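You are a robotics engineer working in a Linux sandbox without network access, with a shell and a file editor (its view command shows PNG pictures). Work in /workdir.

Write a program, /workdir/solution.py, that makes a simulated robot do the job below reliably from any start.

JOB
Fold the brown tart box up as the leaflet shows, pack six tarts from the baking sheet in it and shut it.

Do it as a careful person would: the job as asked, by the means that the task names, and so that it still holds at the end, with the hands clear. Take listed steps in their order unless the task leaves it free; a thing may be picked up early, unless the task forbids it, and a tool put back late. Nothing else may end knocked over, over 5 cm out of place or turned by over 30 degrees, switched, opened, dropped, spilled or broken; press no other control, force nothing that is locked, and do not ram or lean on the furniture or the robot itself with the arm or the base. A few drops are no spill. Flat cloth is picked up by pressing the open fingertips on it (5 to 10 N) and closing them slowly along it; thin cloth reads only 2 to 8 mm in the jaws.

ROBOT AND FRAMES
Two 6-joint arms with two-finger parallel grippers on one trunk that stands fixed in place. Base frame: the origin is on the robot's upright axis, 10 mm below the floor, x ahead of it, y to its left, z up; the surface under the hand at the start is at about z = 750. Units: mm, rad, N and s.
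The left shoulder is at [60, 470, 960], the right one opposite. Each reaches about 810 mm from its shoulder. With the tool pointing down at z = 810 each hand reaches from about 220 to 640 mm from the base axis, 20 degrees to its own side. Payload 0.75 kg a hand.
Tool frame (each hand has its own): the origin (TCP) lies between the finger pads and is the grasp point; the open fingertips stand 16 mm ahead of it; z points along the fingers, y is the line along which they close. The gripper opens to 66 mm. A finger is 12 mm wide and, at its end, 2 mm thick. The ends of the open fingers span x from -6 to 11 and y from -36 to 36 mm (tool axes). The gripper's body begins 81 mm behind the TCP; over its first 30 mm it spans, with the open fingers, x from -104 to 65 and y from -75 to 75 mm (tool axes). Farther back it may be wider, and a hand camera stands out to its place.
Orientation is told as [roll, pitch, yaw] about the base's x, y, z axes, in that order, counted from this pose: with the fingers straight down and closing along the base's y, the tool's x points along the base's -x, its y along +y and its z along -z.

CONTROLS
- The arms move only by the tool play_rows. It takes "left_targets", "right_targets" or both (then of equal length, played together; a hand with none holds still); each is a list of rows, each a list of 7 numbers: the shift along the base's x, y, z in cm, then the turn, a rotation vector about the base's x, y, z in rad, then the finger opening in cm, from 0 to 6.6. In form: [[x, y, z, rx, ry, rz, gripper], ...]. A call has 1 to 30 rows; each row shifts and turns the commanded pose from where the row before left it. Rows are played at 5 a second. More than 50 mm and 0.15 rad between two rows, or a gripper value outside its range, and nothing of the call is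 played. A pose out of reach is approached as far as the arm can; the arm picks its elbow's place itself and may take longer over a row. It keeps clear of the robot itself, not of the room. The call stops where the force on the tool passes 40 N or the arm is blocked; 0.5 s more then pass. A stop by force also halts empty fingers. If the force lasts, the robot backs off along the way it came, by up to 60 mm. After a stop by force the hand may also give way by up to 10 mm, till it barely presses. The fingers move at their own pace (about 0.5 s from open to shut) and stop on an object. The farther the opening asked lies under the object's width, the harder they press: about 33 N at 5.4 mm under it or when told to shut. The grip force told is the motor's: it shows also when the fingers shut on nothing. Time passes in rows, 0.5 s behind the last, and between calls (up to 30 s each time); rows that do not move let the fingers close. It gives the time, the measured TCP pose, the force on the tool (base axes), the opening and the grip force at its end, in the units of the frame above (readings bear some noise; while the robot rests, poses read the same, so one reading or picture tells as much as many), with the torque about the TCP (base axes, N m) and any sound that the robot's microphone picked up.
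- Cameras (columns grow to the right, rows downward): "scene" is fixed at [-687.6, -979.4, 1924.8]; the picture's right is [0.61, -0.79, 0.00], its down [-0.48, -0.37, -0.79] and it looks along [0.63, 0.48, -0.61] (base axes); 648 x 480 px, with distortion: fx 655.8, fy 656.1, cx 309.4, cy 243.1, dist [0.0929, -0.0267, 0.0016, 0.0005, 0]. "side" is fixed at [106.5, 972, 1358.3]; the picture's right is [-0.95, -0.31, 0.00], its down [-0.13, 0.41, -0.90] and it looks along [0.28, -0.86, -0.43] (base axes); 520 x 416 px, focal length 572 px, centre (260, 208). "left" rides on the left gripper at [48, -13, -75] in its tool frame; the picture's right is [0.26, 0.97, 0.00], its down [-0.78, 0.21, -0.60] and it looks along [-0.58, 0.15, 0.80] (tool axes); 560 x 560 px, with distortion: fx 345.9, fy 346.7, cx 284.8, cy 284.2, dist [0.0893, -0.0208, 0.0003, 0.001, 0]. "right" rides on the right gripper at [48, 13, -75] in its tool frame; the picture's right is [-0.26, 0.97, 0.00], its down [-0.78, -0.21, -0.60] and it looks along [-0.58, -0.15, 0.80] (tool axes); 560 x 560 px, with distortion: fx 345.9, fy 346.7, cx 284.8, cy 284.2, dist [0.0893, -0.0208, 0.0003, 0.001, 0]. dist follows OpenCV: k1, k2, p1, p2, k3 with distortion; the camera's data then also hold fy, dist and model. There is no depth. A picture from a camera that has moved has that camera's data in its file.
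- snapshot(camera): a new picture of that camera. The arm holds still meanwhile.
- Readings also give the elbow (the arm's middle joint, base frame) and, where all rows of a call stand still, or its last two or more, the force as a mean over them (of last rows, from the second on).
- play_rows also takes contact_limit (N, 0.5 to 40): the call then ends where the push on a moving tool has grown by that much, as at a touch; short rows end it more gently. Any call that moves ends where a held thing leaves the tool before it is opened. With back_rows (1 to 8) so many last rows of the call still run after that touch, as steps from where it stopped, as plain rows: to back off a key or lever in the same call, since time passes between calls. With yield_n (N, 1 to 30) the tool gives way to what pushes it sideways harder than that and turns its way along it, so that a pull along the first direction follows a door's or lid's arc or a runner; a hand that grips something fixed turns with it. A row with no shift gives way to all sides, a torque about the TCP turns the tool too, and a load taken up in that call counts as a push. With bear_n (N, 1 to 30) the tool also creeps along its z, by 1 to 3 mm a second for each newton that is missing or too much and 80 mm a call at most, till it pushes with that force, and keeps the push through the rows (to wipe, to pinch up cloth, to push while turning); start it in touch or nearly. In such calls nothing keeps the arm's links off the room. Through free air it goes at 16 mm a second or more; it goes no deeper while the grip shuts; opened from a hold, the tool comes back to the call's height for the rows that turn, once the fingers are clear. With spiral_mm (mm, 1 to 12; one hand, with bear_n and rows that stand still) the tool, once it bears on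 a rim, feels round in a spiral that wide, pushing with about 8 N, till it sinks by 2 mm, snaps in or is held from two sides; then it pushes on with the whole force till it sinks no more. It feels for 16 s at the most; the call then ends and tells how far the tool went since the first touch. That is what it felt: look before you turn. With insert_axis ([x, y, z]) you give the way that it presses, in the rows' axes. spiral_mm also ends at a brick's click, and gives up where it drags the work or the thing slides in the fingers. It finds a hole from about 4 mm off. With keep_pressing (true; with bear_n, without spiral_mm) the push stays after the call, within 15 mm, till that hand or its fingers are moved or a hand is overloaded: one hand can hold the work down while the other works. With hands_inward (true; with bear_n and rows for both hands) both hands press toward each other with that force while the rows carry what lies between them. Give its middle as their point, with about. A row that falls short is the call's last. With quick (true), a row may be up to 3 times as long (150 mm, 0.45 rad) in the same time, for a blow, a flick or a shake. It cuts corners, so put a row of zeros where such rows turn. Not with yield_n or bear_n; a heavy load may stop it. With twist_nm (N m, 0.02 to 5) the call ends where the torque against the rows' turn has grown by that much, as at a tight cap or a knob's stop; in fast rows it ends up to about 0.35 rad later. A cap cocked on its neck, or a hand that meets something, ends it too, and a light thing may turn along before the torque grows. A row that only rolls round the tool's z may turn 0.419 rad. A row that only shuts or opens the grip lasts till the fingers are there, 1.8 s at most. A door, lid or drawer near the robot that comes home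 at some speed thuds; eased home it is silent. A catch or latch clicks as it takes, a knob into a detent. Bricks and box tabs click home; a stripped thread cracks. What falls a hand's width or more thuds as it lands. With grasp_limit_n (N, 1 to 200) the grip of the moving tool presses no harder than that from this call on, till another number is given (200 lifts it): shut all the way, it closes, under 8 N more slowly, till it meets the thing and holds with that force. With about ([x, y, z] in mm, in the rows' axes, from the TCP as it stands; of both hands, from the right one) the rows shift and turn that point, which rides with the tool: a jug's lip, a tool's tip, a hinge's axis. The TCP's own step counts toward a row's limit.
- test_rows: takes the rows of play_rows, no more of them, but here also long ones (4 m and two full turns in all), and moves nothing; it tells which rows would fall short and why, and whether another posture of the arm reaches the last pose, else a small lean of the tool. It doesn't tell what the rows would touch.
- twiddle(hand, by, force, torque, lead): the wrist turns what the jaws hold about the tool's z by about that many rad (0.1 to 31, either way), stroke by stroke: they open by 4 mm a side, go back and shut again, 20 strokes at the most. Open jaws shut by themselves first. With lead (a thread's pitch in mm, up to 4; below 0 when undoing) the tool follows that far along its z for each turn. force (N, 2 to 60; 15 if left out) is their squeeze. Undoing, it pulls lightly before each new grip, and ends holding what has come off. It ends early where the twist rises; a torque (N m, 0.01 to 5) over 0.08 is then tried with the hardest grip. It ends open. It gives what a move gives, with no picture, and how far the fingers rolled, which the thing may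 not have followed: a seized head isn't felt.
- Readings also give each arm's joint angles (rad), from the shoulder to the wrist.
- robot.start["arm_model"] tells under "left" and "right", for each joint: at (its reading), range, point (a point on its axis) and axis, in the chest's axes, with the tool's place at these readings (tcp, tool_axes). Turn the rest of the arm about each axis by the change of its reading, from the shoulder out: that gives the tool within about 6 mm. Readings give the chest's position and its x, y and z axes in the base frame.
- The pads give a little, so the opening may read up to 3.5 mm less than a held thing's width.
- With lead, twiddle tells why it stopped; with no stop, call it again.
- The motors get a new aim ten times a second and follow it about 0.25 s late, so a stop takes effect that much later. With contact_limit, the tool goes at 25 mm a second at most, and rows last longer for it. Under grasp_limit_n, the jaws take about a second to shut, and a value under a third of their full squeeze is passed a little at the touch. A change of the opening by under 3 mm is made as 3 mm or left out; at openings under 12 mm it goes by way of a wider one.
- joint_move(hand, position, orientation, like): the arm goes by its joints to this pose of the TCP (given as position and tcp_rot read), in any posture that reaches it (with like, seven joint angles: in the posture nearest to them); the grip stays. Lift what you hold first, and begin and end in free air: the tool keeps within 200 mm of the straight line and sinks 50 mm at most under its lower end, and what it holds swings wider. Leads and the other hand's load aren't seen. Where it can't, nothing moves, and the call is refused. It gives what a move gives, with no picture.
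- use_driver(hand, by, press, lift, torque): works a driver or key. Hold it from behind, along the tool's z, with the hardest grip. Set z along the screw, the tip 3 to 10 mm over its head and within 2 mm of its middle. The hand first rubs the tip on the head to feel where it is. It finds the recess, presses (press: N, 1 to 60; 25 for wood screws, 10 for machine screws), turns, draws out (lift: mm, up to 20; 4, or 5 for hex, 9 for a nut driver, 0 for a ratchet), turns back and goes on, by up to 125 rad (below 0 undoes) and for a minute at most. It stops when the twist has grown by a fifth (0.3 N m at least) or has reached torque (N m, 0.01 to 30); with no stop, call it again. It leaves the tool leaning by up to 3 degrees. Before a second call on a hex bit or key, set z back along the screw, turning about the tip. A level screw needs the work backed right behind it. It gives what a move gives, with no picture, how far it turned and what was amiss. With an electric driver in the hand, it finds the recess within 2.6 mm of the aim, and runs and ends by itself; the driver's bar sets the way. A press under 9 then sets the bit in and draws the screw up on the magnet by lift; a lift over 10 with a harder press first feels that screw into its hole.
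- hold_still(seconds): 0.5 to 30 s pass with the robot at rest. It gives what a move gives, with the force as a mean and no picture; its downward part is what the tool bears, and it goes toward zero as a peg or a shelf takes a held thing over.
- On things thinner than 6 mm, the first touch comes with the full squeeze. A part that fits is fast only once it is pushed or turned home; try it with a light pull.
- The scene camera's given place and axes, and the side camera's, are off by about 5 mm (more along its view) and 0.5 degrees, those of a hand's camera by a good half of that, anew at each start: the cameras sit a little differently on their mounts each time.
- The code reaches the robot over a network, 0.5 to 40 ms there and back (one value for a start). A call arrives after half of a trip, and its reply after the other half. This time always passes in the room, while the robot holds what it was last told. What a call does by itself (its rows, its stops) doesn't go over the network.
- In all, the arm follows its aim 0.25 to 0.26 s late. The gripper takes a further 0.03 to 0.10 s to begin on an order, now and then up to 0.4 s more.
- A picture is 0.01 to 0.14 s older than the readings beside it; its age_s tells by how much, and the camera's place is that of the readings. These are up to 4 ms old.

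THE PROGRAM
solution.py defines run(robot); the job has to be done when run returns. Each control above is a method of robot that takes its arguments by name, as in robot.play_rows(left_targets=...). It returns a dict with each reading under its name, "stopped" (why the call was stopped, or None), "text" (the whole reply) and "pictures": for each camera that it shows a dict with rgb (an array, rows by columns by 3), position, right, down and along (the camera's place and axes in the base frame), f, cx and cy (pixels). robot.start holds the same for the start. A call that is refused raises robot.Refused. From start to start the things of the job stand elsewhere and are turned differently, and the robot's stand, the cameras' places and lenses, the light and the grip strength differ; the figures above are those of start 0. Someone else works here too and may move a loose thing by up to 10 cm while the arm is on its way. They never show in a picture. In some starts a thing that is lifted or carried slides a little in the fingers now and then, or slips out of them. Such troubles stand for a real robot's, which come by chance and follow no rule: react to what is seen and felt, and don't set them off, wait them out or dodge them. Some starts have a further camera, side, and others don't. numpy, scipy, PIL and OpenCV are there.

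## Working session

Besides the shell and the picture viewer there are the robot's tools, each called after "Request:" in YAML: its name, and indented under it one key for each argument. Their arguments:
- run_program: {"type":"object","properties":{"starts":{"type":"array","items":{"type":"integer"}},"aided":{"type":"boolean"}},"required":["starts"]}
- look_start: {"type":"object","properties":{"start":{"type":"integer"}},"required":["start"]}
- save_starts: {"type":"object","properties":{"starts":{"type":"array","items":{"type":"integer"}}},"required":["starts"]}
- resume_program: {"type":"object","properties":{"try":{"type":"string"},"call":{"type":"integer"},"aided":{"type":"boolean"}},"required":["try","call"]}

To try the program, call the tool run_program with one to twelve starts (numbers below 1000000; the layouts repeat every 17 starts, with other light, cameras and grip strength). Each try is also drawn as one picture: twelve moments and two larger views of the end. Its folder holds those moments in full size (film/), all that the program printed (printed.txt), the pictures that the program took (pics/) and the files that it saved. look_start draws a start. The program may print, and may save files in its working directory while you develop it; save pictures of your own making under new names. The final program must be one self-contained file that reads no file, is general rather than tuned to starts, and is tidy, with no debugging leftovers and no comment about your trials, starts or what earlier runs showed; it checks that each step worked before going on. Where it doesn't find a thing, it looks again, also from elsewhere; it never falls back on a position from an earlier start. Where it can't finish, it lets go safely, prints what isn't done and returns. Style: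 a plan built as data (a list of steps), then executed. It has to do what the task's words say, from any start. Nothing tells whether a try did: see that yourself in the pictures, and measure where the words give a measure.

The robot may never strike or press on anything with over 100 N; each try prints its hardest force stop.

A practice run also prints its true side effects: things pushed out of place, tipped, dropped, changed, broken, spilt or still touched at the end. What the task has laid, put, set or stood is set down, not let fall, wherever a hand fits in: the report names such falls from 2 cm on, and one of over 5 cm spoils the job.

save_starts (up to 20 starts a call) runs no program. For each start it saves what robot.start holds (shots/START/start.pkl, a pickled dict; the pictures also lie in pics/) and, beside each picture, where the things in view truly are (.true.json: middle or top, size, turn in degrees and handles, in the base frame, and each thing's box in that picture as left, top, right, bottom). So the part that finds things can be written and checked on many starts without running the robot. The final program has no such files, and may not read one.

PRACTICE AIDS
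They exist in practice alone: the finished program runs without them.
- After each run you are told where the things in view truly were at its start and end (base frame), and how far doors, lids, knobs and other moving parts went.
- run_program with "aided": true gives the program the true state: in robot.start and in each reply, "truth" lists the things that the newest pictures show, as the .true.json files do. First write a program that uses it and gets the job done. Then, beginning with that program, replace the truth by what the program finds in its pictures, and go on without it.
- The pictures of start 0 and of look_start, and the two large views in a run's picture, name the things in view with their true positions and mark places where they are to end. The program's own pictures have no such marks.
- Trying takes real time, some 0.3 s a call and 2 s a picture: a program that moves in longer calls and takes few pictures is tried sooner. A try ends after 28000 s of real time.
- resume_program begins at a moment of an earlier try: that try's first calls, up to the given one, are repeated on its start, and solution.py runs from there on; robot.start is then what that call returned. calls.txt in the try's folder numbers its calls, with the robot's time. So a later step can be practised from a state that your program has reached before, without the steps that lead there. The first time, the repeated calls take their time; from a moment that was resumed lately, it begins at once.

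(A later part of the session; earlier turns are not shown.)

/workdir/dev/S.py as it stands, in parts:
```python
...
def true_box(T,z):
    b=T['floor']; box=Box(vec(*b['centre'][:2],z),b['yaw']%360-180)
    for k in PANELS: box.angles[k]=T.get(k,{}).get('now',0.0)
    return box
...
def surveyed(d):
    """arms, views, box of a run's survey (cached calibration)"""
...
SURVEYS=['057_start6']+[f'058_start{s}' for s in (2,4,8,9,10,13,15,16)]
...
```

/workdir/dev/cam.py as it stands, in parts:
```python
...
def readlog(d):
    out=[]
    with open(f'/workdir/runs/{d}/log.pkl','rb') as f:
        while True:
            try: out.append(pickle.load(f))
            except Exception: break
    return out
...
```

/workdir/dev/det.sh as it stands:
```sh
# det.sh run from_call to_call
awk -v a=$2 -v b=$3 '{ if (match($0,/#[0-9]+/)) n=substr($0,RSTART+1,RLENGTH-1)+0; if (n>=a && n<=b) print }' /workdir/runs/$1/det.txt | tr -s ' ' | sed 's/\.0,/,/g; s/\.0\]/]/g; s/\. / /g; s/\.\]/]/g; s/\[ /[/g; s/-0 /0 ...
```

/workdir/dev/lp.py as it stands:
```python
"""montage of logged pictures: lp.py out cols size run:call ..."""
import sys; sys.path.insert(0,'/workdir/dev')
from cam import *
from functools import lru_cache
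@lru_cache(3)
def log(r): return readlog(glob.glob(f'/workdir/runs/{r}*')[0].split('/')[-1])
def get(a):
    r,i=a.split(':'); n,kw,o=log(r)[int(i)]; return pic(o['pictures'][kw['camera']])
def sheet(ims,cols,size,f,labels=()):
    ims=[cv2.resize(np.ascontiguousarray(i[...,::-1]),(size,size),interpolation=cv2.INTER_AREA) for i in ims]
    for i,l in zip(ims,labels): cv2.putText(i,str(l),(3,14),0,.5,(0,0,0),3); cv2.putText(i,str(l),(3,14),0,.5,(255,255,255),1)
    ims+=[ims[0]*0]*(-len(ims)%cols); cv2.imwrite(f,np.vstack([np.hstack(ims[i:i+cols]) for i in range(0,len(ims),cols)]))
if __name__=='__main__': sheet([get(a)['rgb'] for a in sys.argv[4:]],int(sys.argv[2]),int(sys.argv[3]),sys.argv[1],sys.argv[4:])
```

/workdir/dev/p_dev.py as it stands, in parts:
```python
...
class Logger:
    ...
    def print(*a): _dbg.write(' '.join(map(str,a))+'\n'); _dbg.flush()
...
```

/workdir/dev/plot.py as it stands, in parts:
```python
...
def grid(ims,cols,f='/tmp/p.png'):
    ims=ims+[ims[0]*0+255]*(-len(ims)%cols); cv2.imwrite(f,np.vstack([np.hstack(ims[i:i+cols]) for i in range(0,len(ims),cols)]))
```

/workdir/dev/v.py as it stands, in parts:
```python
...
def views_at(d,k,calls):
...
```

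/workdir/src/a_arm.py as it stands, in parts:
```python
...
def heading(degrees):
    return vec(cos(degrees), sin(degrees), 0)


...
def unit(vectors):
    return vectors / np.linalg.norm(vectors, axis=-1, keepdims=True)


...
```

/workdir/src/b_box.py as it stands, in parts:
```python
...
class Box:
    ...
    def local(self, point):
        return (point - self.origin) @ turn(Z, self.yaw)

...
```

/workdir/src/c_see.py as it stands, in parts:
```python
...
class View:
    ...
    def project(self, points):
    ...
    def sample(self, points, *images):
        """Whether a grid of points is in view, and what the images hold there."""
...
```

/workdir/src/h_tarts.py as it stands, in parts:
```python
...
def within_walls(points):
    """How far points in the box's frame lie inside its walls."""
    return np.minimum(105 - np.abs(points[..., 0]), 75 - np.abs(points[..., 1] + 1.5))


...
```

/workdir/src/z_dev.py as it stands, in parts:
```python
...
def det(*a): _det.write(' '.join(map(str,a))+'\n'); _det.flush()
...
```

```bash
cd /workdir && cat dev/v.py; sed -n 1,70p dev/S.py; grep -E "tarts|set |held " runs/066_start5/dbg.txt | head -14 | cut -c1-170; grep -E " tarts " runs/066_start13/dbg.txt | head -6 | cut -c1-170
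```

```text
"""v.py run state call...: pictures with the fitted (from truth) outline: green agrees, red not"""
from S import *
import S
def views_at(d,k,calls):
    m=offline(d,k); T=dict(m.S['truth']); V={}; L=readlog(d); n0=0 if L[0][2]['clock']<1 else pickle.load(open(sorted(glob.glob(f'/workdir/runs/{d}/first.pkl'))[0],'rb'))['n']
    if not n0: T={}
    for i,(n,kw,o) in enumerate(L,n0):
        for t in o.get('truth',[]): T[short(t['name'])]=t
        if n!='snapshot':
            for a in m.arms.values(): a.read(o)
        elif calls is None or i in calls: a=m.arms[kw['camera']]; v=V[i]=View(pic(o['pictures'][a.name]),a); v.T=dict(T); v.truth=o.get('truth',[])
    return m,V
def marks(v,box,tol=2):
    im=np.ascontiguousarray(v.lens['rgb']).copy(); e=v.edges(box,tol+1)
    for p,g,t in zip(v.project(e.points),e.agreeing(tol),e.trust): cv2.circle(im,tuple((p*16).astype(int)),20,((0,255,0) if t==1 else (0,255,255)) if g else ((255,0,0) if t==1 else (0,0,255)),-1,cv2.LINE_AA,4)
    return im
if __name__=='__main__':
    ims=[];lab=[]
    for arg in sys.argv[1:]:
        d,c=arg.split(':'); m,V=views_at(d,1,list(map(int,c.split(','))))
        for i,v in V.items():
            B=true_box(v.T,m.room.level); f=fit_box(B,[v],{k:4 for k in CREASES if abs(B.angles[k])>5},20); print(i,B.local(f.origin)[:2].round(1),round(f.yaw-B.yaw,1),np.round(agreement(f,[v])),v.q); ims.append(marks(v,f)); lab.append(i)
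    sheet(ims,min(3,len(ims)),560,'/tmp/m.jpg',lab)
"""loads src/*.py into this module for offline tests"""
import sys,glob,time; sys.path.insert(0,'/workdir/dev')
for _f in sorted(glob.glob('/workdir/src/[a-y]_*.py')): exec(compile(open(_f).read(),_f,'exec'))
from lp import *
np.set_printoptions(precision=2,suppress=True,linewidth=200)
def short(n):
    if not n.startswith('brown'): return n
    return n[15:].replace('left','far').replace('right','near').replace('lid ','') or 'floor'
def abbr(k): return {'front wall':'c1','wall top':'c2','inner wall':'c3','back wall':'c4'}.get(k) or (''.join(w[0] for w in k.split()).upper() if ' ' in k else k)
def true_box(T,z):
    b=T['floor']; box=Box(vec(*b['centre'][:2],z),b['yaw']%360-180)
    for k in PANELS: box.angles[k]=T.get(k,{}).get('now',0.0)
    return box
def draw(v,box,reach=2.5):
    im=np.ascontiguousarray(v.lens['rgb']).copy(); im[v.hidden>0]=im[v.hidden>0]*.7+(0,0,70)
    for c in box.corners().values():
        P=np.concatenate([np.linspace(a,b,8) for a,b in zip(c,np.roll(c,-1,0))]); cv2.polylines(im,[(v.project(P)*16).astype(np.int32)],True,(255,0,255),1,cv2.LINE_AA,4)
    return im
def views_of(d,upto=None):
    L=readlog(d); st=L[0][2]; arms={h:Arm(h) for h in HANDS}; V=[]; T={}
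    for h,a in arms.items(): a.read(st); a.find_mount(st['pictures'][h])
    for i,(n,kw,o) in enumerate(L[:upto]):
        for t in o.get('truth',[]): T[short(t['name'])]=t
        if n!='snapshot':
            for a in arms.values(): a.read(o)
        elif i>4 and kw['camera'] in HANDS: a=arms[kw['camera']]; v=View(pic(o['pictures'][a.name]),a); v.i=i; v.T=dict(T); v.truth=o.get('truth',[]); V.append(v)
    return arms,V
def surveyed(d):
    """arms, views, box of a run's survey (cached calibration)"""
    arms,V=views_of(d,75); V=V[:27]; f=f'/tmp/cal_{d}.pkl'
    try: E,o,y=pickle.load(open(f,'rb')); box=Box(o,y)
    except Exception:
        T=V[0].T; box=true_box(T,T['floor']['foot_top_z'][0]); S_=[]
        for v in V:
            if g:=sight_blank(v,box): S_.append(g); box,m=calibrate(arms,box,S_)
        for r in (12,4): box,m=calibrate(arms,box,[g for v in V if (g:=sight_blank(v,box,r))])
        E={h:a.errors for h,a in arms.items()}; pickle.dump((E,box.origin,box.yaw),open(f,'wb'))
    for h in HANDS: arms[h].errors[:]=E[h]
    for v in V: v.eye,v.axes=v.arm.camera(v.q)
    return arms,V,box
SURVEYS=['057_start6']+[f'058_start{s}' for s in (2,4,8,9,10,13,15,16)]
def dbg(*a): print(*a)
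class FakeRobot:
    def __init__(s,d): s.start=readlog(d)[0][2]; s.n=0; s.truth={}
    def snapshot(s,camera): return {'pictures':{camera:pic(s.start['pictures'][camera])}}
    def joint_move(s,**k): return s.start
def offline(d,k=None,cls=None):
    m=(cls or Packer)(FakeRobot(d))
    if k is None:
        arms,V,m.box=surveyed(d); m.room=Room(m.box.origin[2]); _,m.room.from_leaflet,m.room.from_sheet,m.room.from_edge=pickle.load(open(f'/tmp/room_{d}.pkl','rb'))
        for h in HANDS: m.arms[h].errors[:]=arms[h].errors
    else:
        S=pickle.load(open(f'/workdir/runs/{d}/state{k}.pkl','rb')); m.S=S
        m.box=Box(*S['box']); m.room=Room(S['room']['level']); vars(m.room).update({a:np.float32(b) if a[:4]=='from' else b for a,b in S['room'].items()})
        for h,a in m.arms.items(): a.errors[:],a.lag,a.lag_covariance=S['arms'][h]
    for a in m.arms.values(): a.q=a.solve(Pose(vec(300,-400*a.side,m.room.level+260),tool(20*a.side),66),USUAL_POSTURE)
    return m
#185 TEXT stopped in row 2 (right hand): the held thing left the tool; the commanded pose is now the measured one
#418 TEXT stopped in row 2 (right hand): the held thing left the tool; the commanded pose is now the measured one
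-- 12 set the near side upright #674 t=1312
-- 13 set the far side upright #689 t=1339
#800 TEXT stopped in row 7 (right hand): the held thing left the tool; the commanded pose is now the measured one
#971 TEXT stopped in row 2 (right hand): the held thing left the tool; the commanded pose is now the measured one
-- 21 pack six tarts #1102 t=2156
#1109 tarts 5 in | 34 26 25 18 10 | true 
#1118 tarts 5 in | 29 28 24 23 10 | true 
#1130 tarts 6 in | 26 26 24 23 19 18 7 | true 
  held [586. 207.] [ 1.  0. -8.] gap 45.6 9.1 0.29
  set [ 60. -36.  27.] gap 44.5 3.8
#1153 tarts 5 in [ 55. -36.] | 34 26 25 18 12 | true (60,-39,13)
#1162 tarts 6 in [ 54. -36.] | 28 27 24 23 12 6 | true (60,-39,13)
-- 21 pack six tarts #1098 t=2144
#1120 tarts 5 in [104. -67.] | 24 18 13 10 6 | true 
#1129 tarts 8 in | 18 17 13 13 13 12 10 7 | true 
#1152 tarts 5 in [ 55. -33.] | 24 17 13 8 7 | true (61,-36,14)
#1161 tarts 8 in [ 52. -35.] | 18 16 13 12 11 8 8 6 | true (61,-36,14)
#1169 tarts 5 in [ 55. -32.] | 24 16 14 9 7 | true (61,-36,14)
```

```bash
cd /workdir/dev && sed -i "s/s.start=readlog(d)\[0\]\[2\];/s.start={'text':'',**readlog(d)[0][2]};/" S.py && grep -E " tarts |  set " ../runs/066_start5/dbg.txt | sed -n 8,24p | cut -c1-190; cat > t8.py <<'E'
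from v import *
ims=[];lab=[]
for d,lo,hi in (('066_start5',1240,1330),('066_start13',1240,1330),('066_start3',1500,1700)):
    m,V=views_at(d,21,list(range(lo,hi)))
    c=[(i,v) for i,v in V.items() if v.arm.name=='left' and np.linalg.norm(v.project(true_box(v.T,m.room.level).origin)-(280,200))<120]
    for i,v in c[-2:]: ims.append(v.lens['rgb']); lab.append(i); print(d,i,true_box(v.T,m.room.level).local(v.eye).round())
sheet(ims,3,480,'/tmp/m.jpg',lab)
E
rm -f /tmp/m.jpg; python3 t8.py
```

```text
  set [-58. -34.  23.] gap 47.0 2.2
#1185 tarts 5 in [ 55. -35.] | 34 26 24 18 13 | true (60,-39,13) (-61,-35,13)
#1194 tarts 5 in [ 54. -36.] | 29 28 24 24 12 | true (60,-39,13) (-61,-35,13)
#1206 tarts 5 in [ 55. -35.] | 26 26 24 24 8 7 6 | true (60,-39,13) (-61,-35,13)
  set [-57. -38.  32.] gap 45.8 3.2
#1229 tarts 4 in [ 55. -35.] | 34 24 18 13 | true (60,-39,13) (-63,-34,13) (-61,-41,33)
#1238 tarts 4 in [ 54. -36.] | 29 28 24 12 | true (60,-39,13) (-63,-34,13) (-61,-41,33)
#1250 tarts 4 in [ 55. -35.] | 26 26 24 8 7 | true (60,-39,13) (-63,-34,13) (-61,-41,33)
  set [-54. -38.  39.] gap 43.7 2.9
#1273 tarts 3 in [ 55. -35.] | 34 18 12 | true (60,-39,13) (-70,-32,11,T1) (-62,-42,27) (-61,-38,45)
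#1282 tarts 4 in [ 54. -36.] [-73. -27.] | 29 28 12 10 | true (60,-39,13) (-70,-32,11,T1) (-62,-42,27) (-61,-38,45)
#1294 tarts 4 in [-73. -27.] [ 55. -34.] | 26 26 10 8 6 6 | true (60,-39,13) (-70,-32,11,T1) (-62,-42,27) (-61,-38,45)
#1312 tarts 3 in [-73.   5.] [ 56. -35.] | 34 13 12 | true (60,-39,13) (-77,3,11,T1) (-54,-28,21,T29) (-2,-53,13)
#1321 tarts 4 in [-59. -20.] [ 54. -36.] | 29 28 15 11 | true (60,-39,13) (-77,3,11,T1) (-54,-28,21,T29) (-2,-53,13)
#1333 tarts 5 in [-59. -20.] [  1. -44.] [ 56. -34.] | 26 26 15 13 8 6 | true (60,-39,13) (-77,3,11,T1) (-54,-28,21,T29) (-2,-53,13)
#1348 tarts 3 in [-73.   5.] [ 55. -35.] | 20 13 11 | true (60,-39,13) (-77,3,11,T1) (-54,-28,21,T29) (-2,-53,13)
#1357 tarts 4 in [-60. -19.] [ 54. -36.] | 29 20 15 11 | true (60,-39,13) (-77,3,11,T1) (-54,-28,21,T29) (-2,-53,13)
066_start5 1312 [-56.  78. 275.]
066_start5 1315 [-143.   52.  264.]
066_start13 1318 [-66.  84. 286.]
066_start13 1320 [-66.  84. 286.]
066_start3 1690 [-54.  88. 281.]
066_start3 1693 [-146.   71.  269.]
```

View /tmp/m.jpg

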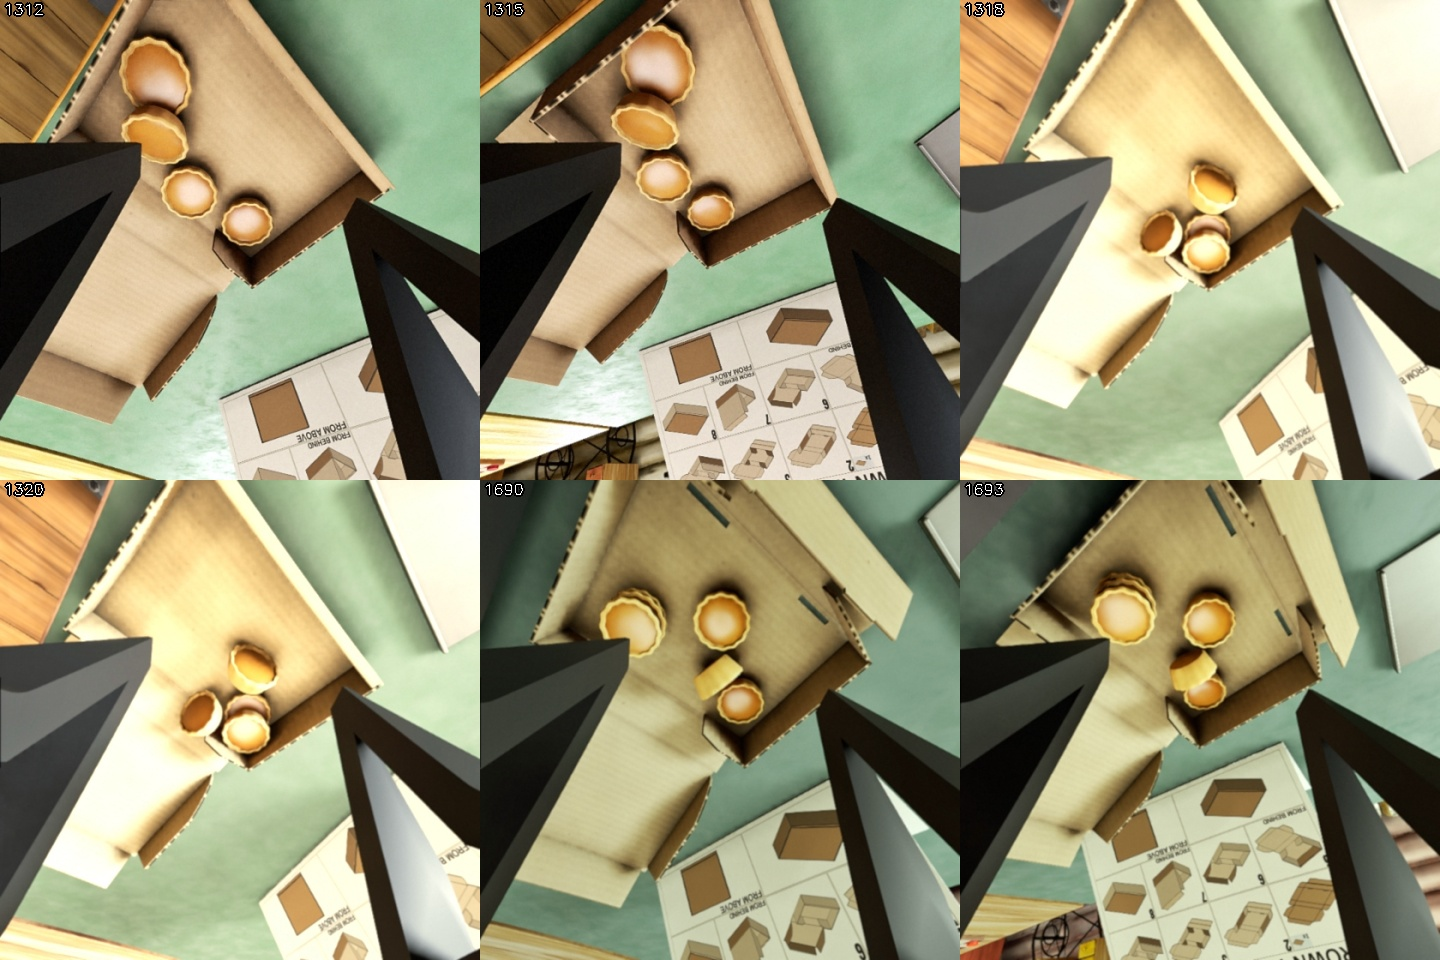

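```bash
cd /workdir/dev && cat > t9.py <<'E'
"""tart detector on packing views: score at true tarts vs. best false peak"""
from v import *
import S
D=[]
for d in ('066_start5','066_start13','066_start3'):
    m,V=views_at(d,21,None); n0=m.S['n']; k=0
    for i,v in V.items():
        if i>n0 and v.arm.name=='left' and v.eye[2]>m.room.level+230:
            k+=1
            if k%3==0: D.append((d,m.room.level,v))
for d in SURVEYS:
    arms,V,box=surveyed(d)
    for v in V:
        if v.arm.name=='left' and sum(t['name']=='tart' for t in v.truth)>=4 and v.i%2: D.append((d,box.origin[2],v))
def feats(view,grid,cell):
    red,green,blue=cv2.split(view.rgb)
    ridge=cv2.morphologyEx(np.log(green+20),cv2.MORPH_TOPHAT,np.ones((7,7)))
    seen,orange,ridge=view.sample(grid,(red-blue)/(red+blue+60),cv2.dilate(ridge,np.ones((3,3))))
    orange=cv2.GaussianBlur(orange,(0,0),1.2/cell)
    seen=cv2.erode((seen&(unit(view.eye-grid)[...,2]>0.6)).astype(np.float32),np.ones((5,5)))
    def ring(image,direction,*radii): return np.array([cv2.warpAffine(image,np.c_[np.eye(2),-r/cell*heading(direction)[:2]],image.shape[::-1]) for r in radii])
    A=[];B=[];W=[]
    for w in np.arange(0,360,22.5):
        A.append(ring(orange,w,18.5,21.5).max(0)-ring(orange,w,27,31).min(0)); B.append(np.minimum(ring(ridge,w,22.5,25).max(0)-ring(ridge,w,12,15).mean(0),.3)); W.append(ring(seen,w,18,31).min(0)>.99)
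    return np.array(A),np.array(B),np.array(W)
def comb(F,W):
    n=W.sum(0); s=np.sort(np.where(W,F,9),0)
    return np.where(n>=12,s[1:7].mean(0),np.nan)
R={}
for d,level,v in D:
    T=[t for t in v.truth if t['name']=='tart']
    c=v.eye+v.axes[:,2]*(level+25-v.eye[2])/v.axes[2,2]; st=np.arange(-300,301,2.); grid=c+np.stack(np.meshgrid(st,st,0,indexing='ij'),-1)[:,:,0]
    A,B,W=feats(v,grid,2.); dist=[np.linalg.norm(grid[...,:2]-t['centre'][:2],axis=-1) for t in T]; far=np.all([x>30 for x in dist]+[np.ones(A.shape[1:],bool)],0); bx=true_box(v.T,level)
    for name,F in (('A',A),('B',B),('A+B',A+B),('A/2+B',A/2+B),('A+2B',A+2*B)):
        L=comb(F,W); r=R.setdefault(name,{'in':[],'out':[],'false':[]})
        r['false'].append(np.nanmax(np.r_[L[far],0]))
        for t,x in zip(T,dist):
            if not t['tilt'] and t['centre'][2]<level+20 and np.isfinite(L[x<12]).all() and sum(np.linalg.norm(np.subtract(t['centre'],u['centre'])[:2])<42 for u in T)==1:
                r['in' if within_walls(bx.local(np.array(t['centre'])))>0 else 'out'].append(L[x<12].max())
for n,r in R.items(): print(n,*[f"{k}({len(x)}) {np.percentile(x,(0,5,25,50) if k!='false' else (50,90,98,100)).round(2)}" for k,x in r.items()])
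E
timeout 550 python3 t9.py
```

```text
bash: 10271 Killed                     timeout 550 python3 t9.py
```

```bash
cd /workdir/dev && free -g | head -2; nproc; sed -i "s/m,V=views_at(d,21,None); n0/m,V=views_at(d,21,range(1095,1480) if d[-2:]!='t3' else range(1400,1750)); n0/" t9.py && timeout 570 python3 t9.py
```

```text
               total        used        free      shared  buff/cache   available
Mem:               3           0           3           0           0           3
2Traceback (most recent call last):
  File "/workdir/dev/t9.py", line 39, in <module>
    r['in' if within_walls(bx.local(np.array(t['centre'])))>0 else 'out'].append(L[x<12].max())
                                                                                 ~~~~~~~~~~~^^
    return umr_maximum(a, axis, None, out, keepdims, initial, where)
ValueError: zero-size array to reduction operation maximum which has no identity
```

```bash
cd /workdir/dev && sed -i "s/if not t\['tilt'\] and t/if (x<12).any() and not t['tilt'] and t/" t9.py && time timeout 570 python3 t9.py
```

```text
A in(29) [0.06 0.09 0.12 0.16] out(93) [0.09 0.1  0.14 0.16] false(133) [0.04 0.11 0.13 0.14]
B in(29) [0.14 0.15 0.2  0.26] out(93) [0.01 0.02 0.05 0.09] false(133) [0.02 0.05 0.08 0.12]
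A+B in(29) [0.16 0.18 0.24 0.36] out(93) [0.11 0.13 0.21 0.29] false(133) [0.06 0.12 0.16 0.2 ]
A/2+B in(29) [0.16 0.17 0.23 0.32] out(93) [0.06 0.09 0.14 0.2 ] false(133) [0.04 0.08 0.12 0.13]
A+2B in(29) [0.32 0.34 0.45 0.63] out(93) [0.12 0.18 0.29 0.4 ] false(133) [0.08 0.17 0.24 0.27]
real	0m26.987s
user	0m25.512s
sys	0m1.587s
```

```bash
cd /workdir/dev && sh det.sh 066_start5 1333 1348 | cut -c1-160; python3 - <<'E'
from S import *
L=readlog('066_start5')
for i in range(1322,1350):
    n,kw,o=L[i]
    T=[(np.round(t['centre']).astype(int).tolist(),t['tilt']) for t in o.get('truth',[]) if t['name']=='tart' and t['centre'][1]>100]
    if i>1332 or (T and n=='snapshot'): print(i,n,o.get('left_position'),o.get('left_finger_gap'),o.get('left_gripper_force'),T)
E
```

```text
#1333 tarts 5 in [-59 -20] [1 -44] [56 -34] | 26 26 15 13 8 6 | true (60,-39,13) (-77,3,11,T1) (-54,-28,21,T29) (-2,-53,13)
 glance [0.3 0 ] -0.1 226/277 off [-2 1] 0
 grips [486 244] 3 [-50, -60, 12]
 !! tart: Stopped('the tart cannot be carried on')
#1348 tarts 3 in [-73 5] [55 -35] | 20 13 11 | true (60,-39,13) (-77,3,11,T1) (-54,-28,21,T29) (-2,-53,13)
1324 snapshot None None None [([489, 243, 754], 0), ([463, 313, 754], 0)]
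1327 snapshot None None None [([489, 243, 754], 0), ([463, 313, 754], 0)]
1330 snapshot None None None [([489, 243, 754], 0), ([463, 313, 754], 0)]
1333 snapshot None None None [([489, 243, 754], 0), ([463, 313, 754], 0)]
1334 hold_still [379.5, 35.7, 950.9] 65.9 0.1 [([489, 243, 754], 0), ([463, 313, 754], 0)]
1335 snapshot None None None [([489, 243, 754], 0), ([463, 313, 754], 0)]
1336 play_rows [476.8, 258.0, 846.9] 65.9 0.1 [([489, 243, 754], 0), ([463, 313, 754], 0)]
1337 hold_still [476.7, 258.1, 846.9] 65.9 0.0 [([489, 243, 754], 0), ([463, 313, 754], 0)]
1338 snapshot None None None [([489, 243, 754], 0), ([463, 313, 754], 0)]
1339 play_rows [488.1, 247.1, 803.5] 65.9 0.1 [([565, 222, 754], 0), ([463, 313, 754], 0)]
1340 play_rows [483.2, 247.2, 770.6] 65.9 0.0 [([575, 220, 754], 0), ([463, 313, 754], 0)]
1341 play_rows [482.3, 246.7, 770.0] 0.0 0.1 [([575, 220, 754], 0), ([463, 313, 754], 0)]
1342 play_rows [476.2, 253.4, 949.8] 8.0 0.1 [([575, 220, 754], 0), ([463, 313, 754], 0)]
1343 play_rows [485.5, 280.8, 950.5] 65.9 0.0 [([575, 220, 754], 0), ([463, 313, 754], 0)]
1344 hold_still [485.6, 280.9, 950.6] 65.9 0.1 [([575, 220, 754], 0), ([463, 313, 754], 0)]
1345 snapshot None None None [([575, 220, 754], 0), ([463, 313, 754], 0)]
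1346 play_rows [333.0, -10.5, 950.0] 65.9 0.0 [([575, 220, 754], 0), ([463, 313, 754], 0)]
1347 hold_still [333.2, -10.5, 950.0] 65.9 0.1 [([575, 220, 754], 0), ([463, 313, 754], 0)]
1348 snapshot None None None [([575, 220, 754], 0), ([463, 313, 754], 0)]
1349 play_rows [268.8, -24.7, 947.3] 65.9 0.1 [([575, 220, 754], 0), ([463, 313, 754], 0)]
```

```bash
cd /workdir/dev && python3 sum.py 066 15 20 | grep -A6 "start5\|start13" | cut -c1-330; sh det.sh 066_start5 1037 1072 | cut -c1-140 | head -24
```

```text
== 066_start13
15#636: mv(-1000>23 400,-30,0) c1=11(90) c2=90(77) c3=90(102) FW=0; mv(0>24 400,-60,-6) c1=14(90) c2=90(77) c3=90(102) FW=0 NFE=81(90); c1=15(90) c2=89(77) c3=90(102) FW=8 NFE=80(90); c1=17(90) c2=89(77) c3=90(102) FW=25 NFE=83(90); c1=10(90) c2=90(77) c3=90(102) FFE=81(90) FW=91; 
16#721: mv(-55>25 432,-60,0) c1=1(90) c2=93(77) c3=92(102) FFE=81(90) NFE=80(90) NW=1; c1=1(90) c2=96(77) c3=92(102) FFE=81(90) NFE=80(90) NW=0; c1=1(90) c2=100(77) c3=91(102) FFE=81(90) NFE=79(90) NW=0; c2=90(77) c3=90(102) NW=0; c2=90(77) c3=90(102) NW=0; c2=90(77) c3=90(102) NW=0; c2=90(77) c3=90(102) NW=0; c2=90(77) c3=90(10
17#927: c2=90(77) c3=90(102) flap=18; c2=90(77) c3=90(102) flap=41; c2=90(77) c3=90(102) flap=56; 
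18#979: mv(-1000>25 460,-60,0) c2=90(77) c3=90(102) flap=67(56) FBE=92(82); c2=90(78) c3=90(101) flap=68(56) FBE=94(87); 
19#1013: c2=90(79) c3=90(100) NBE=95; 
20#1033: mv(-1000>24 388,-90,0) c2=90(79) c3=90(100) c4=-0; #1060 heard: click, click c2=90(80) c3=90(100) c4=19; c2=90(80) c3=90(99) c4=21; FAILED not all six tarts are seen in the box end #1475 t=2650 real 2860 cpu 128
--
== 066_start5
15#831: mv(-1000>23 368,-30,0) c2=90(82) c3=90(97) FW=0; c2=90(82) c3=90(97) FW=29; c2=90(82) c3=90(97) FW=90; 
16#885: mv(-28>24 412,-30,0) c2=90(82) c3=90(97) NW=0; c2=90(82) c3=90(97) NW=29; c2=90(82) c3=90(97) NW=86; c2=90(82) c3=90(97) NW=100; 
17#961: c2=90(82) c3=90(97) flap=35; c2=90(82) c3=90(97) flap=58; 
18#998: c2=90(84) FBE=94; 
19#1018: NBE=96; 
20#1037: mv(-1000>24 360,-60,0) c4=0; c4=20; c4=24; FAILED not all six tarts are seen in the box end #1723 t=2983 real 3038 cpu 168
#1037 look [436 1] 3 602/629 off [0 2] 0 NBE=95(96)
-- 20 fold the back wall up #1037 t=2030
 place -1000 -> 24 [360 -60] 0 True
 #1038 r0 [-105 39 83] e [1 -1 0] F [-8 -14 1] g 45/45 0 
 glance [-0.4 0 ] -0.1 59/70 off [0 2] -0
 #1041 r1 [-106 39 22] e [0 -1 -1] F [-1 -1 2] g 45/45 0 
 #1042 r2 [-106 38 18] e [0 -2 -5] F [0 -1 1] g 2/0 20 
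 #1043 r3 [-181 -12 22] e [2 0 -1] F [6 12 -4] g 2/0 20 box=(362,-58,0,1)
 #1045 r4 [-182 -13 22] e [1 -1 -1] F [2 2 -4] g 45/45 0 box=(362,-59,0)
 #1046 r5 [-182 -12 84] e [1 0 0] F [0 0 -6] g 45/45 0 
#1052 look [361 -57] 0 495/519 off [-1 2] 0 c4=-0(0)
 #1054 l0 [-50 78 108] e [0 -1 0] F [-6 10 0] g 40/40 0 
 glance [-1.9 -1.6] -0.2 90/137 off [-3 0] 0
 #1057 l1 [-49 80 18] e [1 1 0] F [0 1 3] g 40/40 0 
 #1058 l2 [-50 80 18] e [0 1 0] F [-2 5 3] g 8/0 33 c2=87 box=(361,-56,0)
 #1059 r3 [105 -242 110] e [3 0 0] F [-7 0 2] g 40/40 0 
 glance [0.6 2 ] 0.3 112/118 off [-1 -1] 1
 #1062 r4 [106 -203 25] e [4 0 1] F [-7 -2 5] g 40/40 0 
 #1063 r5 [107 -200 24] e [5 2 1] F [-4 -1 3] g 2/0 15 box=(363,-56,1)
 #1064 r6 [109 -109 123] e [7 -7 0] F [-11 -14 -1] g 2/0 14 c2=89 c3=92 lid=12 FW=88 box=(364,-55,2,1)
 #1066 r7 [104 -168 90] e [2 -1 -1] F [11 5 -2] g 2/0 14 lid=2 FW=90 box=(362,-56,1)
 #1067 r8 [103 -167 90] e [1 -1 0] F [10 6 -3] g 36/36 0 lid=-1
 #1068 r9 [104 -172 210] e [2 0 0] F [1 1 -5] g 36/36 0 
 #1069 l10 [-51 78 17] e [-1 0 -1] F [5 -9 -6] g 40/40 0 c1=89 c3=90
```

```bash
cd /workdir/dev && sh det.sh 066_start13 790 885 | grep -v "r[0-1] \|r1[0-9] \|r9 \|r8 " | cut -c1-110; python3 sum.py 066 1 2 | cut -c1-250
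```

```text
 #792 r2 [-106 -222 6] e [1 2 3] F [-5 -3 3] g 66/66 0 
 #793 r5 [-105 -222 4] e [2 2 4] F [-5 -3 24] g 66/66 1 
 #794 r6 [-110 -222 3] e [-3 2 2] F [-11 -1 28] g 56/53 4 
 #795 r7 [-94 -223 18] e [-2 1 -4] F [-13 -2 19] g 41/40 0 box=(448,-66,2)
#804 look [455 -63] 1 567/623 off [3 3] 0 c2=90(77) c3=90(102) NW=1(0)
 glance [0.1 0.9] 0.1 162/260 off [3 4] 0
 #809 r2 [-105 -222 6] e [1 2 3] F [-6 -3 2] g 66/66 0 
 #810 r5 [-105 -222 4] e [2 2 4] F [-6 -2 23] g 66/66 0 
 #811 r6 [-110 -222 3] e [-4 2 3] F [-8 -2 29] g 55/53 4 box=(453,-66,1)
 #812 r7 [-94 -223 18] e [-2 1 -5] F [-13 -2 16] g 39/40 0 box=(454,-66,2)
#821 look [461 -63] 1 587/636 off [3 3] 0 c2=90(77) c3=90(102) NW=1(0)
 glance [0.3 0.7] 0.0 165/265 off [3 4] 0
 #826 r2 [-107 -222 6] e [0 2 2] F [-7 -3 7] g 66/66 1 box=(460,-66,2)
 #827 r5 [-107 -222 5] e [0 2 4] F [-7 -2 23] g 66/66 0 
 #828 r6 [-111 -222 3] e [-5 2 3] F [-8 0 28] g 55/53 4 box=(461,-66,2)
 #829 r7 [-95 -222 17] e [-2 2 -6] F [-13 -1 17] g 37/41 0 box=(462,-66,2)
#838 look [469 -62] 2 559/633 off [2 4] 0 c2=90(77) c3=90(102) NW=1(0)
 glance [0.5 0.4] 0.0 161/264 off [3 4] -0
 #843 r2 [-107 -222 6] e [0 2 3] F [-6 -4 3] g 66/66 0 box=(468,-65,2)
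 #844 r5 [-106 -222 4] e [1 2 4] F [-5 -2 25] g 66/66 1 
 #845 r6 [-111 -222 4] e [-4 2 3] F [-11 -2 32] g 56/53 5 box=(469,-65,2)
 #846 r7 [-95 -223 18] e [-2 1 -4] F [-13 -1 15] g 41/40 0 box=(471,-65,2)
#855 look [479 -61] 2 543/597 off [3 4] 0 c2=90(77) c3=90(102) NW=1(0)
 glance [0.3 1 ] 0.0 164/269 off [3 4] 0
 #860 r2 [-107 -222 6] e [0 2 2] F [-6 -3 1] g 66/66 0 
 #861 r5 [-106 -222 5] e [0 2 4] F [-6 -1 23] g 66/66 0 
 #862 r6 [-111 -222 4] e [-4 2 3] F [-6 1 30] g 55/53 4 box=(477,-65,2)
 #863 r7 [-95 -223 18] e [-2 1 -5] F [-15 -2 19] g 40/40 0 box=(479,-64,3)
#872 look [486 -60] 2 493/587 off [2 3] 0 c2=90(77) c3=90(102) NW=1(0)
 glance [1 0.6] -0.1 167/266 off [3 4] 0
 #877 r2 [-106 -223 5] e [1 1 2] F [-6 -3 3] g 65/66 0 box=(486,-64,3)
 #878 r5 [-107 -224 2] e [0 0 1] F [-4 -1 18] g 65/66 0 
 #879 r6 [-108 -224 1] e [-1 0 0] F [-5 0 20] g 60/53 11 box=(485,-64,3)
 #880 r7 [-94 -224 22] e [-2 0 -1] F [-16 -3 30] g 51/40 9 NW=65 box=(486,-64,4)
== 066_start13
1#90: mv(-1001>24 408,-180,-5) FS=0; FS=3 OFF(2.,6.,1); FS=23 OFF(2.,6.,-0); FS=49 OFF(2.,6.,1); FS=87; 
2#182: mv(-22>24 420,-168,0) NS=0; NS=14; NS=35; NS=81; NS=96 NBE=3(-42); FAILED not all six tarts are seen in the box end #1475 t=2650 real 2860 cpu 128
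== 066_start2
1#90: FS=0; FS=11; FS=41(37); FS=85; 
2#164: mv(-45>14 400,-288,-10) NS=0; NS=28(24); mv(4>19 392,-288,-12) NS=28(24); NS=54; NS=90; FAILED the box is not to be seen end #762 t=1524 real 1581 cpu 195
== 066_start3
1#89: mv(-3>23 340,-192,-17) FS=0; FS=5; FS=25; FS=53; FS=91 FBE=2(-36); 
2#177: mv(-50>22 408,-138,-10) NS=4(0); NS=4(0); NS=4(0); mv(2>24 408,-138,-12) NS=4(0); NS=5(1); NS=7(2); mv(2>24 408,-138,-12) NS=6(2); NS=25(21); NS=41; mv(-6>23 392,-150,-12) NS=40; NS=83; FAILED not all six tarts are seen in the box end #1800 t=
== 066_start5
1#89: mv(-3>25 372,-138,2) FS=0; FS=0; FS=3; FS=25; FS=47; FS=89; 
2#198: mv(-43>24 412,-138,0) NS=0; NS=0; NS=0; NS=0; NS=0; NS=0; mv(0>24 448,-162,-4) NS=0; NS=0; NS=1; NS=3; NS=4; mv(-5>24 468,-192,-6) NS=4; NS=23; NS=43; mv(-1001>24 452,-228,-7) NS=42; NS=84; FAILED not all six tarts are seen in the box end #172
== 066_start7
1#89: FS=0; FS=0; FS=1; FS=22; FS=44; FS=86; 
2#199: mv(-67>14 408,-288,-6) NS=0; NS=29; mv(-5>21 400,-222,-8) NS=29; NS=57; NS=93; FAILED the fold does not hold end #892 t=1733 real 1856 cpu 70
== 066_start8
1#91: mv(-5>23 352,-240,11) FS=0; FS=4 OFF(-6.,1.,-1); FS=25 OFF(-6.,1.,-0); FS=50 OFF(-6.,-0.,-0); FS=87; 
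2#185: mv(-44>24 420,-258,0) NS=0; NS=4; NS=27; NS=57; NS=89 NBE=8(-28); FAILED the fold does not hold end #823 t=1604 real 1720 cpu 82
```

```bash
cd /workdir/dev && cat > fl.py <<'E'
"""first lifts (picking): one line each"""
import sys,re,glob
for f in sorted(glob.glob(f'/workdir/runs/{sys.argv[1]}*/det.txt')):
    print('==',f[14:-8]); cur=None; box=None
    for l in open(f):
        l=re.sub(r'\.(?=[ \]])','',re.sub(r' +',' ',l)).replace('[ ','[').replace('-0 ','0 ').replace('-0]','0]')
        if m:=re.match(r' #(\d+) r(\d+) \[(.*?)\] e \[(.*?)\] F \[(.*?)\] g (\d+)/(\d+) (\d+)(.*)',l):
            k=int(m[2])
            if k==0: cur={}
            if cur is not None: cur[k]=m
        elif (m:=re.match(r'#(\d+) look .*? (off \[.*?\])? ?(.*)',l)) and cur and 5 in cur and 2 in cur and 7 in cur and (3 not in cur or cur[3][7]==cur[2][7] and 4 not in cur):
            r=re.findall(r'(?:FS|NS|FW|NW|flap|c2)=-?\d+(?:\(-?\d+\))?',l)
            print('#'+cur[2][1],*[f"e[{cur[k][4]}]F[{cur[k][5]}]" for k in (2,5)],*[f"e[{cur[k][4]}]g{cur[k][6]}/{cur[k][7]} {cur[k][8]}" for k in (6,7)],r[-1] if r else ''); cur=None
E
python3 fl.py 066_start5; python3 fl.py 066_start3;  python3 fl.py 066_start7
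```

```text
== 066_start5
#108 e[2 -1 1]F[17 10 -4] e[1 -1 1]F[10 5 17] e[1 -1 1]g65/54 10 e[-4 -3 -3]g49/49 0 FS=-0(0)
#125 e[2 -1 1]F[15 10 -4] e[1 -1 1]F[7 4 18] e[1 -1 1]g64/54 9 e[-3 -3 -3]g48/49 0 FS=2(3)
#142 e[3 -1 1]F[14 8 -4] e[3 -1 1]F[11 4 19] e[3 -1 1]g65/53 10 e[1 -2 -1]g54/49 8 FS=24(25)
#218 e[-1 0 0]F[-5 -6 3] e[0 -1 1]F[-6 -4 21] e[-4 0 1]g56/53 10 e[-4 -1 -4]g49/49 0 NS=1(0)
#235 e[-1 1 0]F[-6 -7 2] e[-1 1 1]F[-7 -6 24] e[-4 1 1]g58/53 10 e[-3 0 -4]g49/49 0 NS=1(0)
#252 e[0 0 0]F[-5 -7 2] e[1 0 2]F[-6 -4 21] e[-4 0 1]g56/53 9 e[-4 -1 -4]g48/49 0 NS=1(0)
#269 e[-1 1 1]F[-6 -7 3] e[0 1 2]F[-5 -5 21] e[-4 1 1]g56/53 8 e[-4 0 -4]g48/49 0 NS=2(0)
#286 e[0 0 1]F[-6 -8 1] e[1 0 2]F[-7 -5 20] e[-4 0 1]g55/53 6 e[-4 -1 -4]g48/49 0 NS=2(0)
#316 e[0 1 1]F[-5 -8 2] e[1 1 2]F[-6 -5 21] e[-4 1 1]g55/53 8 e[-5 0 -4]g49/49 0 NS=1(0)
#333 e[0 0 2]F[-5 -7 2] e[1 0 2]F[-5 -3 20] e[-4 0 1]g55/53 8 e[-4 -1 -4]g49/49 0 NS=2(1)
#350 e[0 2 2]F[-5 -7 2] e[1 1 1]F[-6 -4 21] e[-5 1 1]g55/53 8 e[-4 0 -4]g48/49 0 NS=5(3)
#367 e[-1 2 2]F[-6 -8 2] e[0 1 2]F[-7 -4 20] e[-5 1 1]g55/53 7 e[-3 0 -4]g48/48 0 NS=6(4)
#397 e[-2 1 0]F[-5 -6 3] e[-1 1 1]F[-7 -2 22] e[-6 1 1]g56/53 13 e[-5 -1 -3]g50/47 9 NS=24(23)
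#548 e[-3 3 1]F[12 18 -4] e[-2 2 2]F[-3 0 18] e[-3 5 1]g59/57 6 e[-4 0 -2]g54/53 7 c2=13(11)
#646 e[-1 4 1]F[9 9 -4] e[-1 3 2]F[-1 2 17] e[-2 6 1]g58/56 5 e[-4 1 -3]g53/52 6 c2=85(78)
#851 e[3 -1 0]F[11 5 -5] e[2 0 1]F[8 2 16] e[3 -1 1]g64/54 9 e[2 -1 -1]g48/41 8 FW=28(29)
#905 e[3 3 0]F[-5 -4 2] e[4 2 1]F[-4 -3 21] e[-1 3 0]g56/53 10 e[0 2 -2]g49/40 10 NW=30(29)
#966 e[3 -1 1]F[-9 -2 2] e[2 1 0]F[-7 -4 20] e[2 1 0]g65/54 9 e[3 -1 0]g54/41 9 flap=33(35)
== 066_start3
#108 e[1 -1 0]F[8 7 -6] e[0 -1 0]F[5 3 19] e[0 -1 0]g65/54 10 e[-4 -2 -4]g48/49 0 FS=5(5)
#125 e[1 -1 0]F[8 8 -6] e[0 -1 0]F[4 1 18] e[0 -1 0]g65/53 10 e[-1 -4 -3]g50/47 7 FS=25(25)
#197 e[-3 1 1]F[-4 -7 4] e[-2 2 2]F[-5 -7 23] e[-7 1 2]g55/53 4 e[-7 0 -4]g47/48 0 NS=4(0)
#214 e[-8 2 1]F[-5 -9 6] e[3 0 3]F[-4 -3 22] e[-3 0 2]g54/53 2 e[-4 -1 -5]g44/48 0 NS=4(0)
#245 e[-9 1 1]F[-6 -11 8] e[1 0 2]F[-4 -4 26] e[-4 0 2]g54/53 3 e[-4 -1 -5]g44/48 0 NS=5(1)
#263 e[-9 0 1]F[-6 -10 9] e[1 0 2]F[-4 -3 24] e[-5 0 2]g54/53 2 e[-4 -2 -4]g46/48 0 NS=7(2)
#294 e[-11 0 1]F[-7 -13 10] e[1 -1 2]F[-5 -9 25] e[-5 -1 2]g54/53 3 e[-6 -3 -3]g50/47 9 NS=25(21)
#510 e[-2 1 1]F[8 14 -4] e[-2 1 2]F[-2 2 18] e[-3 3 2]g60/56 5 e[-4 0 -1]g54/53 6 c2=17(12)
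#642 e[-2 4 1]F[6 10 -4] e[-2 4 2]F[2 6 19] e[-2 6 1]g58/55 7 e[-4 1 -2]g53/51 6 
#920 e[0 0 1]F[9 4 -4] e[-2 0 0]F[4 2 16] e[-1 0 0]g62/54 10 e[-5 0 -5]g41/41 0 NS=90(83)
#996 e[-2 2 0]F[-3 3 2] e[-2 2 0]F[-4 1 22] e[-5 2 -1]g58/54 8 e[-6 2 -3]g50/41 8 NW=34(33)
#1051 e[-1 0 0]F[7 -8 -6] e[-2 1 -1]F[3 -5 15] e[-2 0 -1]g62/54 9 e[-3 6 -8]g37/41 0 flap=16(20)
== 066_start7
#95 e[1 2 1]F[11 5 -5] e[1 1 2]F[6 2 15] e[3 1 2]g60/54 10 e[-3 -1 -4]g47/49 0 FS=1(0)
#112 e[2 1 1]F[11 4 -4] e[1 1 2]F[6 3 18] e[3 1 2]g60/53 10 e[-2 -1 -4]g46/49 0 FS=1(0)
#129 e[3 1 1]F[11 5 -4] e[2 1 2]F[5 1 16] e[4 1 1]g61/54 10 e[0 -1 -3]g49/49 0 FS=1(1)
#146 e[4 1 1]F[10 4 -4] e[4 1 2]F[6 2 17] e[5 0 2]g62/53 10 e[0 -1 -2]g51/49 6 FS=25(22)
#219 e[-11 2 -1]F[-12 -5 13] e[0 -2 1]F[-6 -7 28] e[0 -2 1]g65/54 10 e[0 -2 0]g58/49 10 NS=29(29)
#420 e[-1 0 2]F[10 13 -4] e[-1 -2 2]F[2 6 16] e[-1 0 1]g61/57 10 e[-3 -4 -2]g54/53 7 c2=14(3)
#552 e[0 2 0]F[7 8 -3] e[0 2 2]F[2 6 17] e[0 4 1]g60/57 9 e[-3 -2 -3]g53/54 0 c2=55(6)
```

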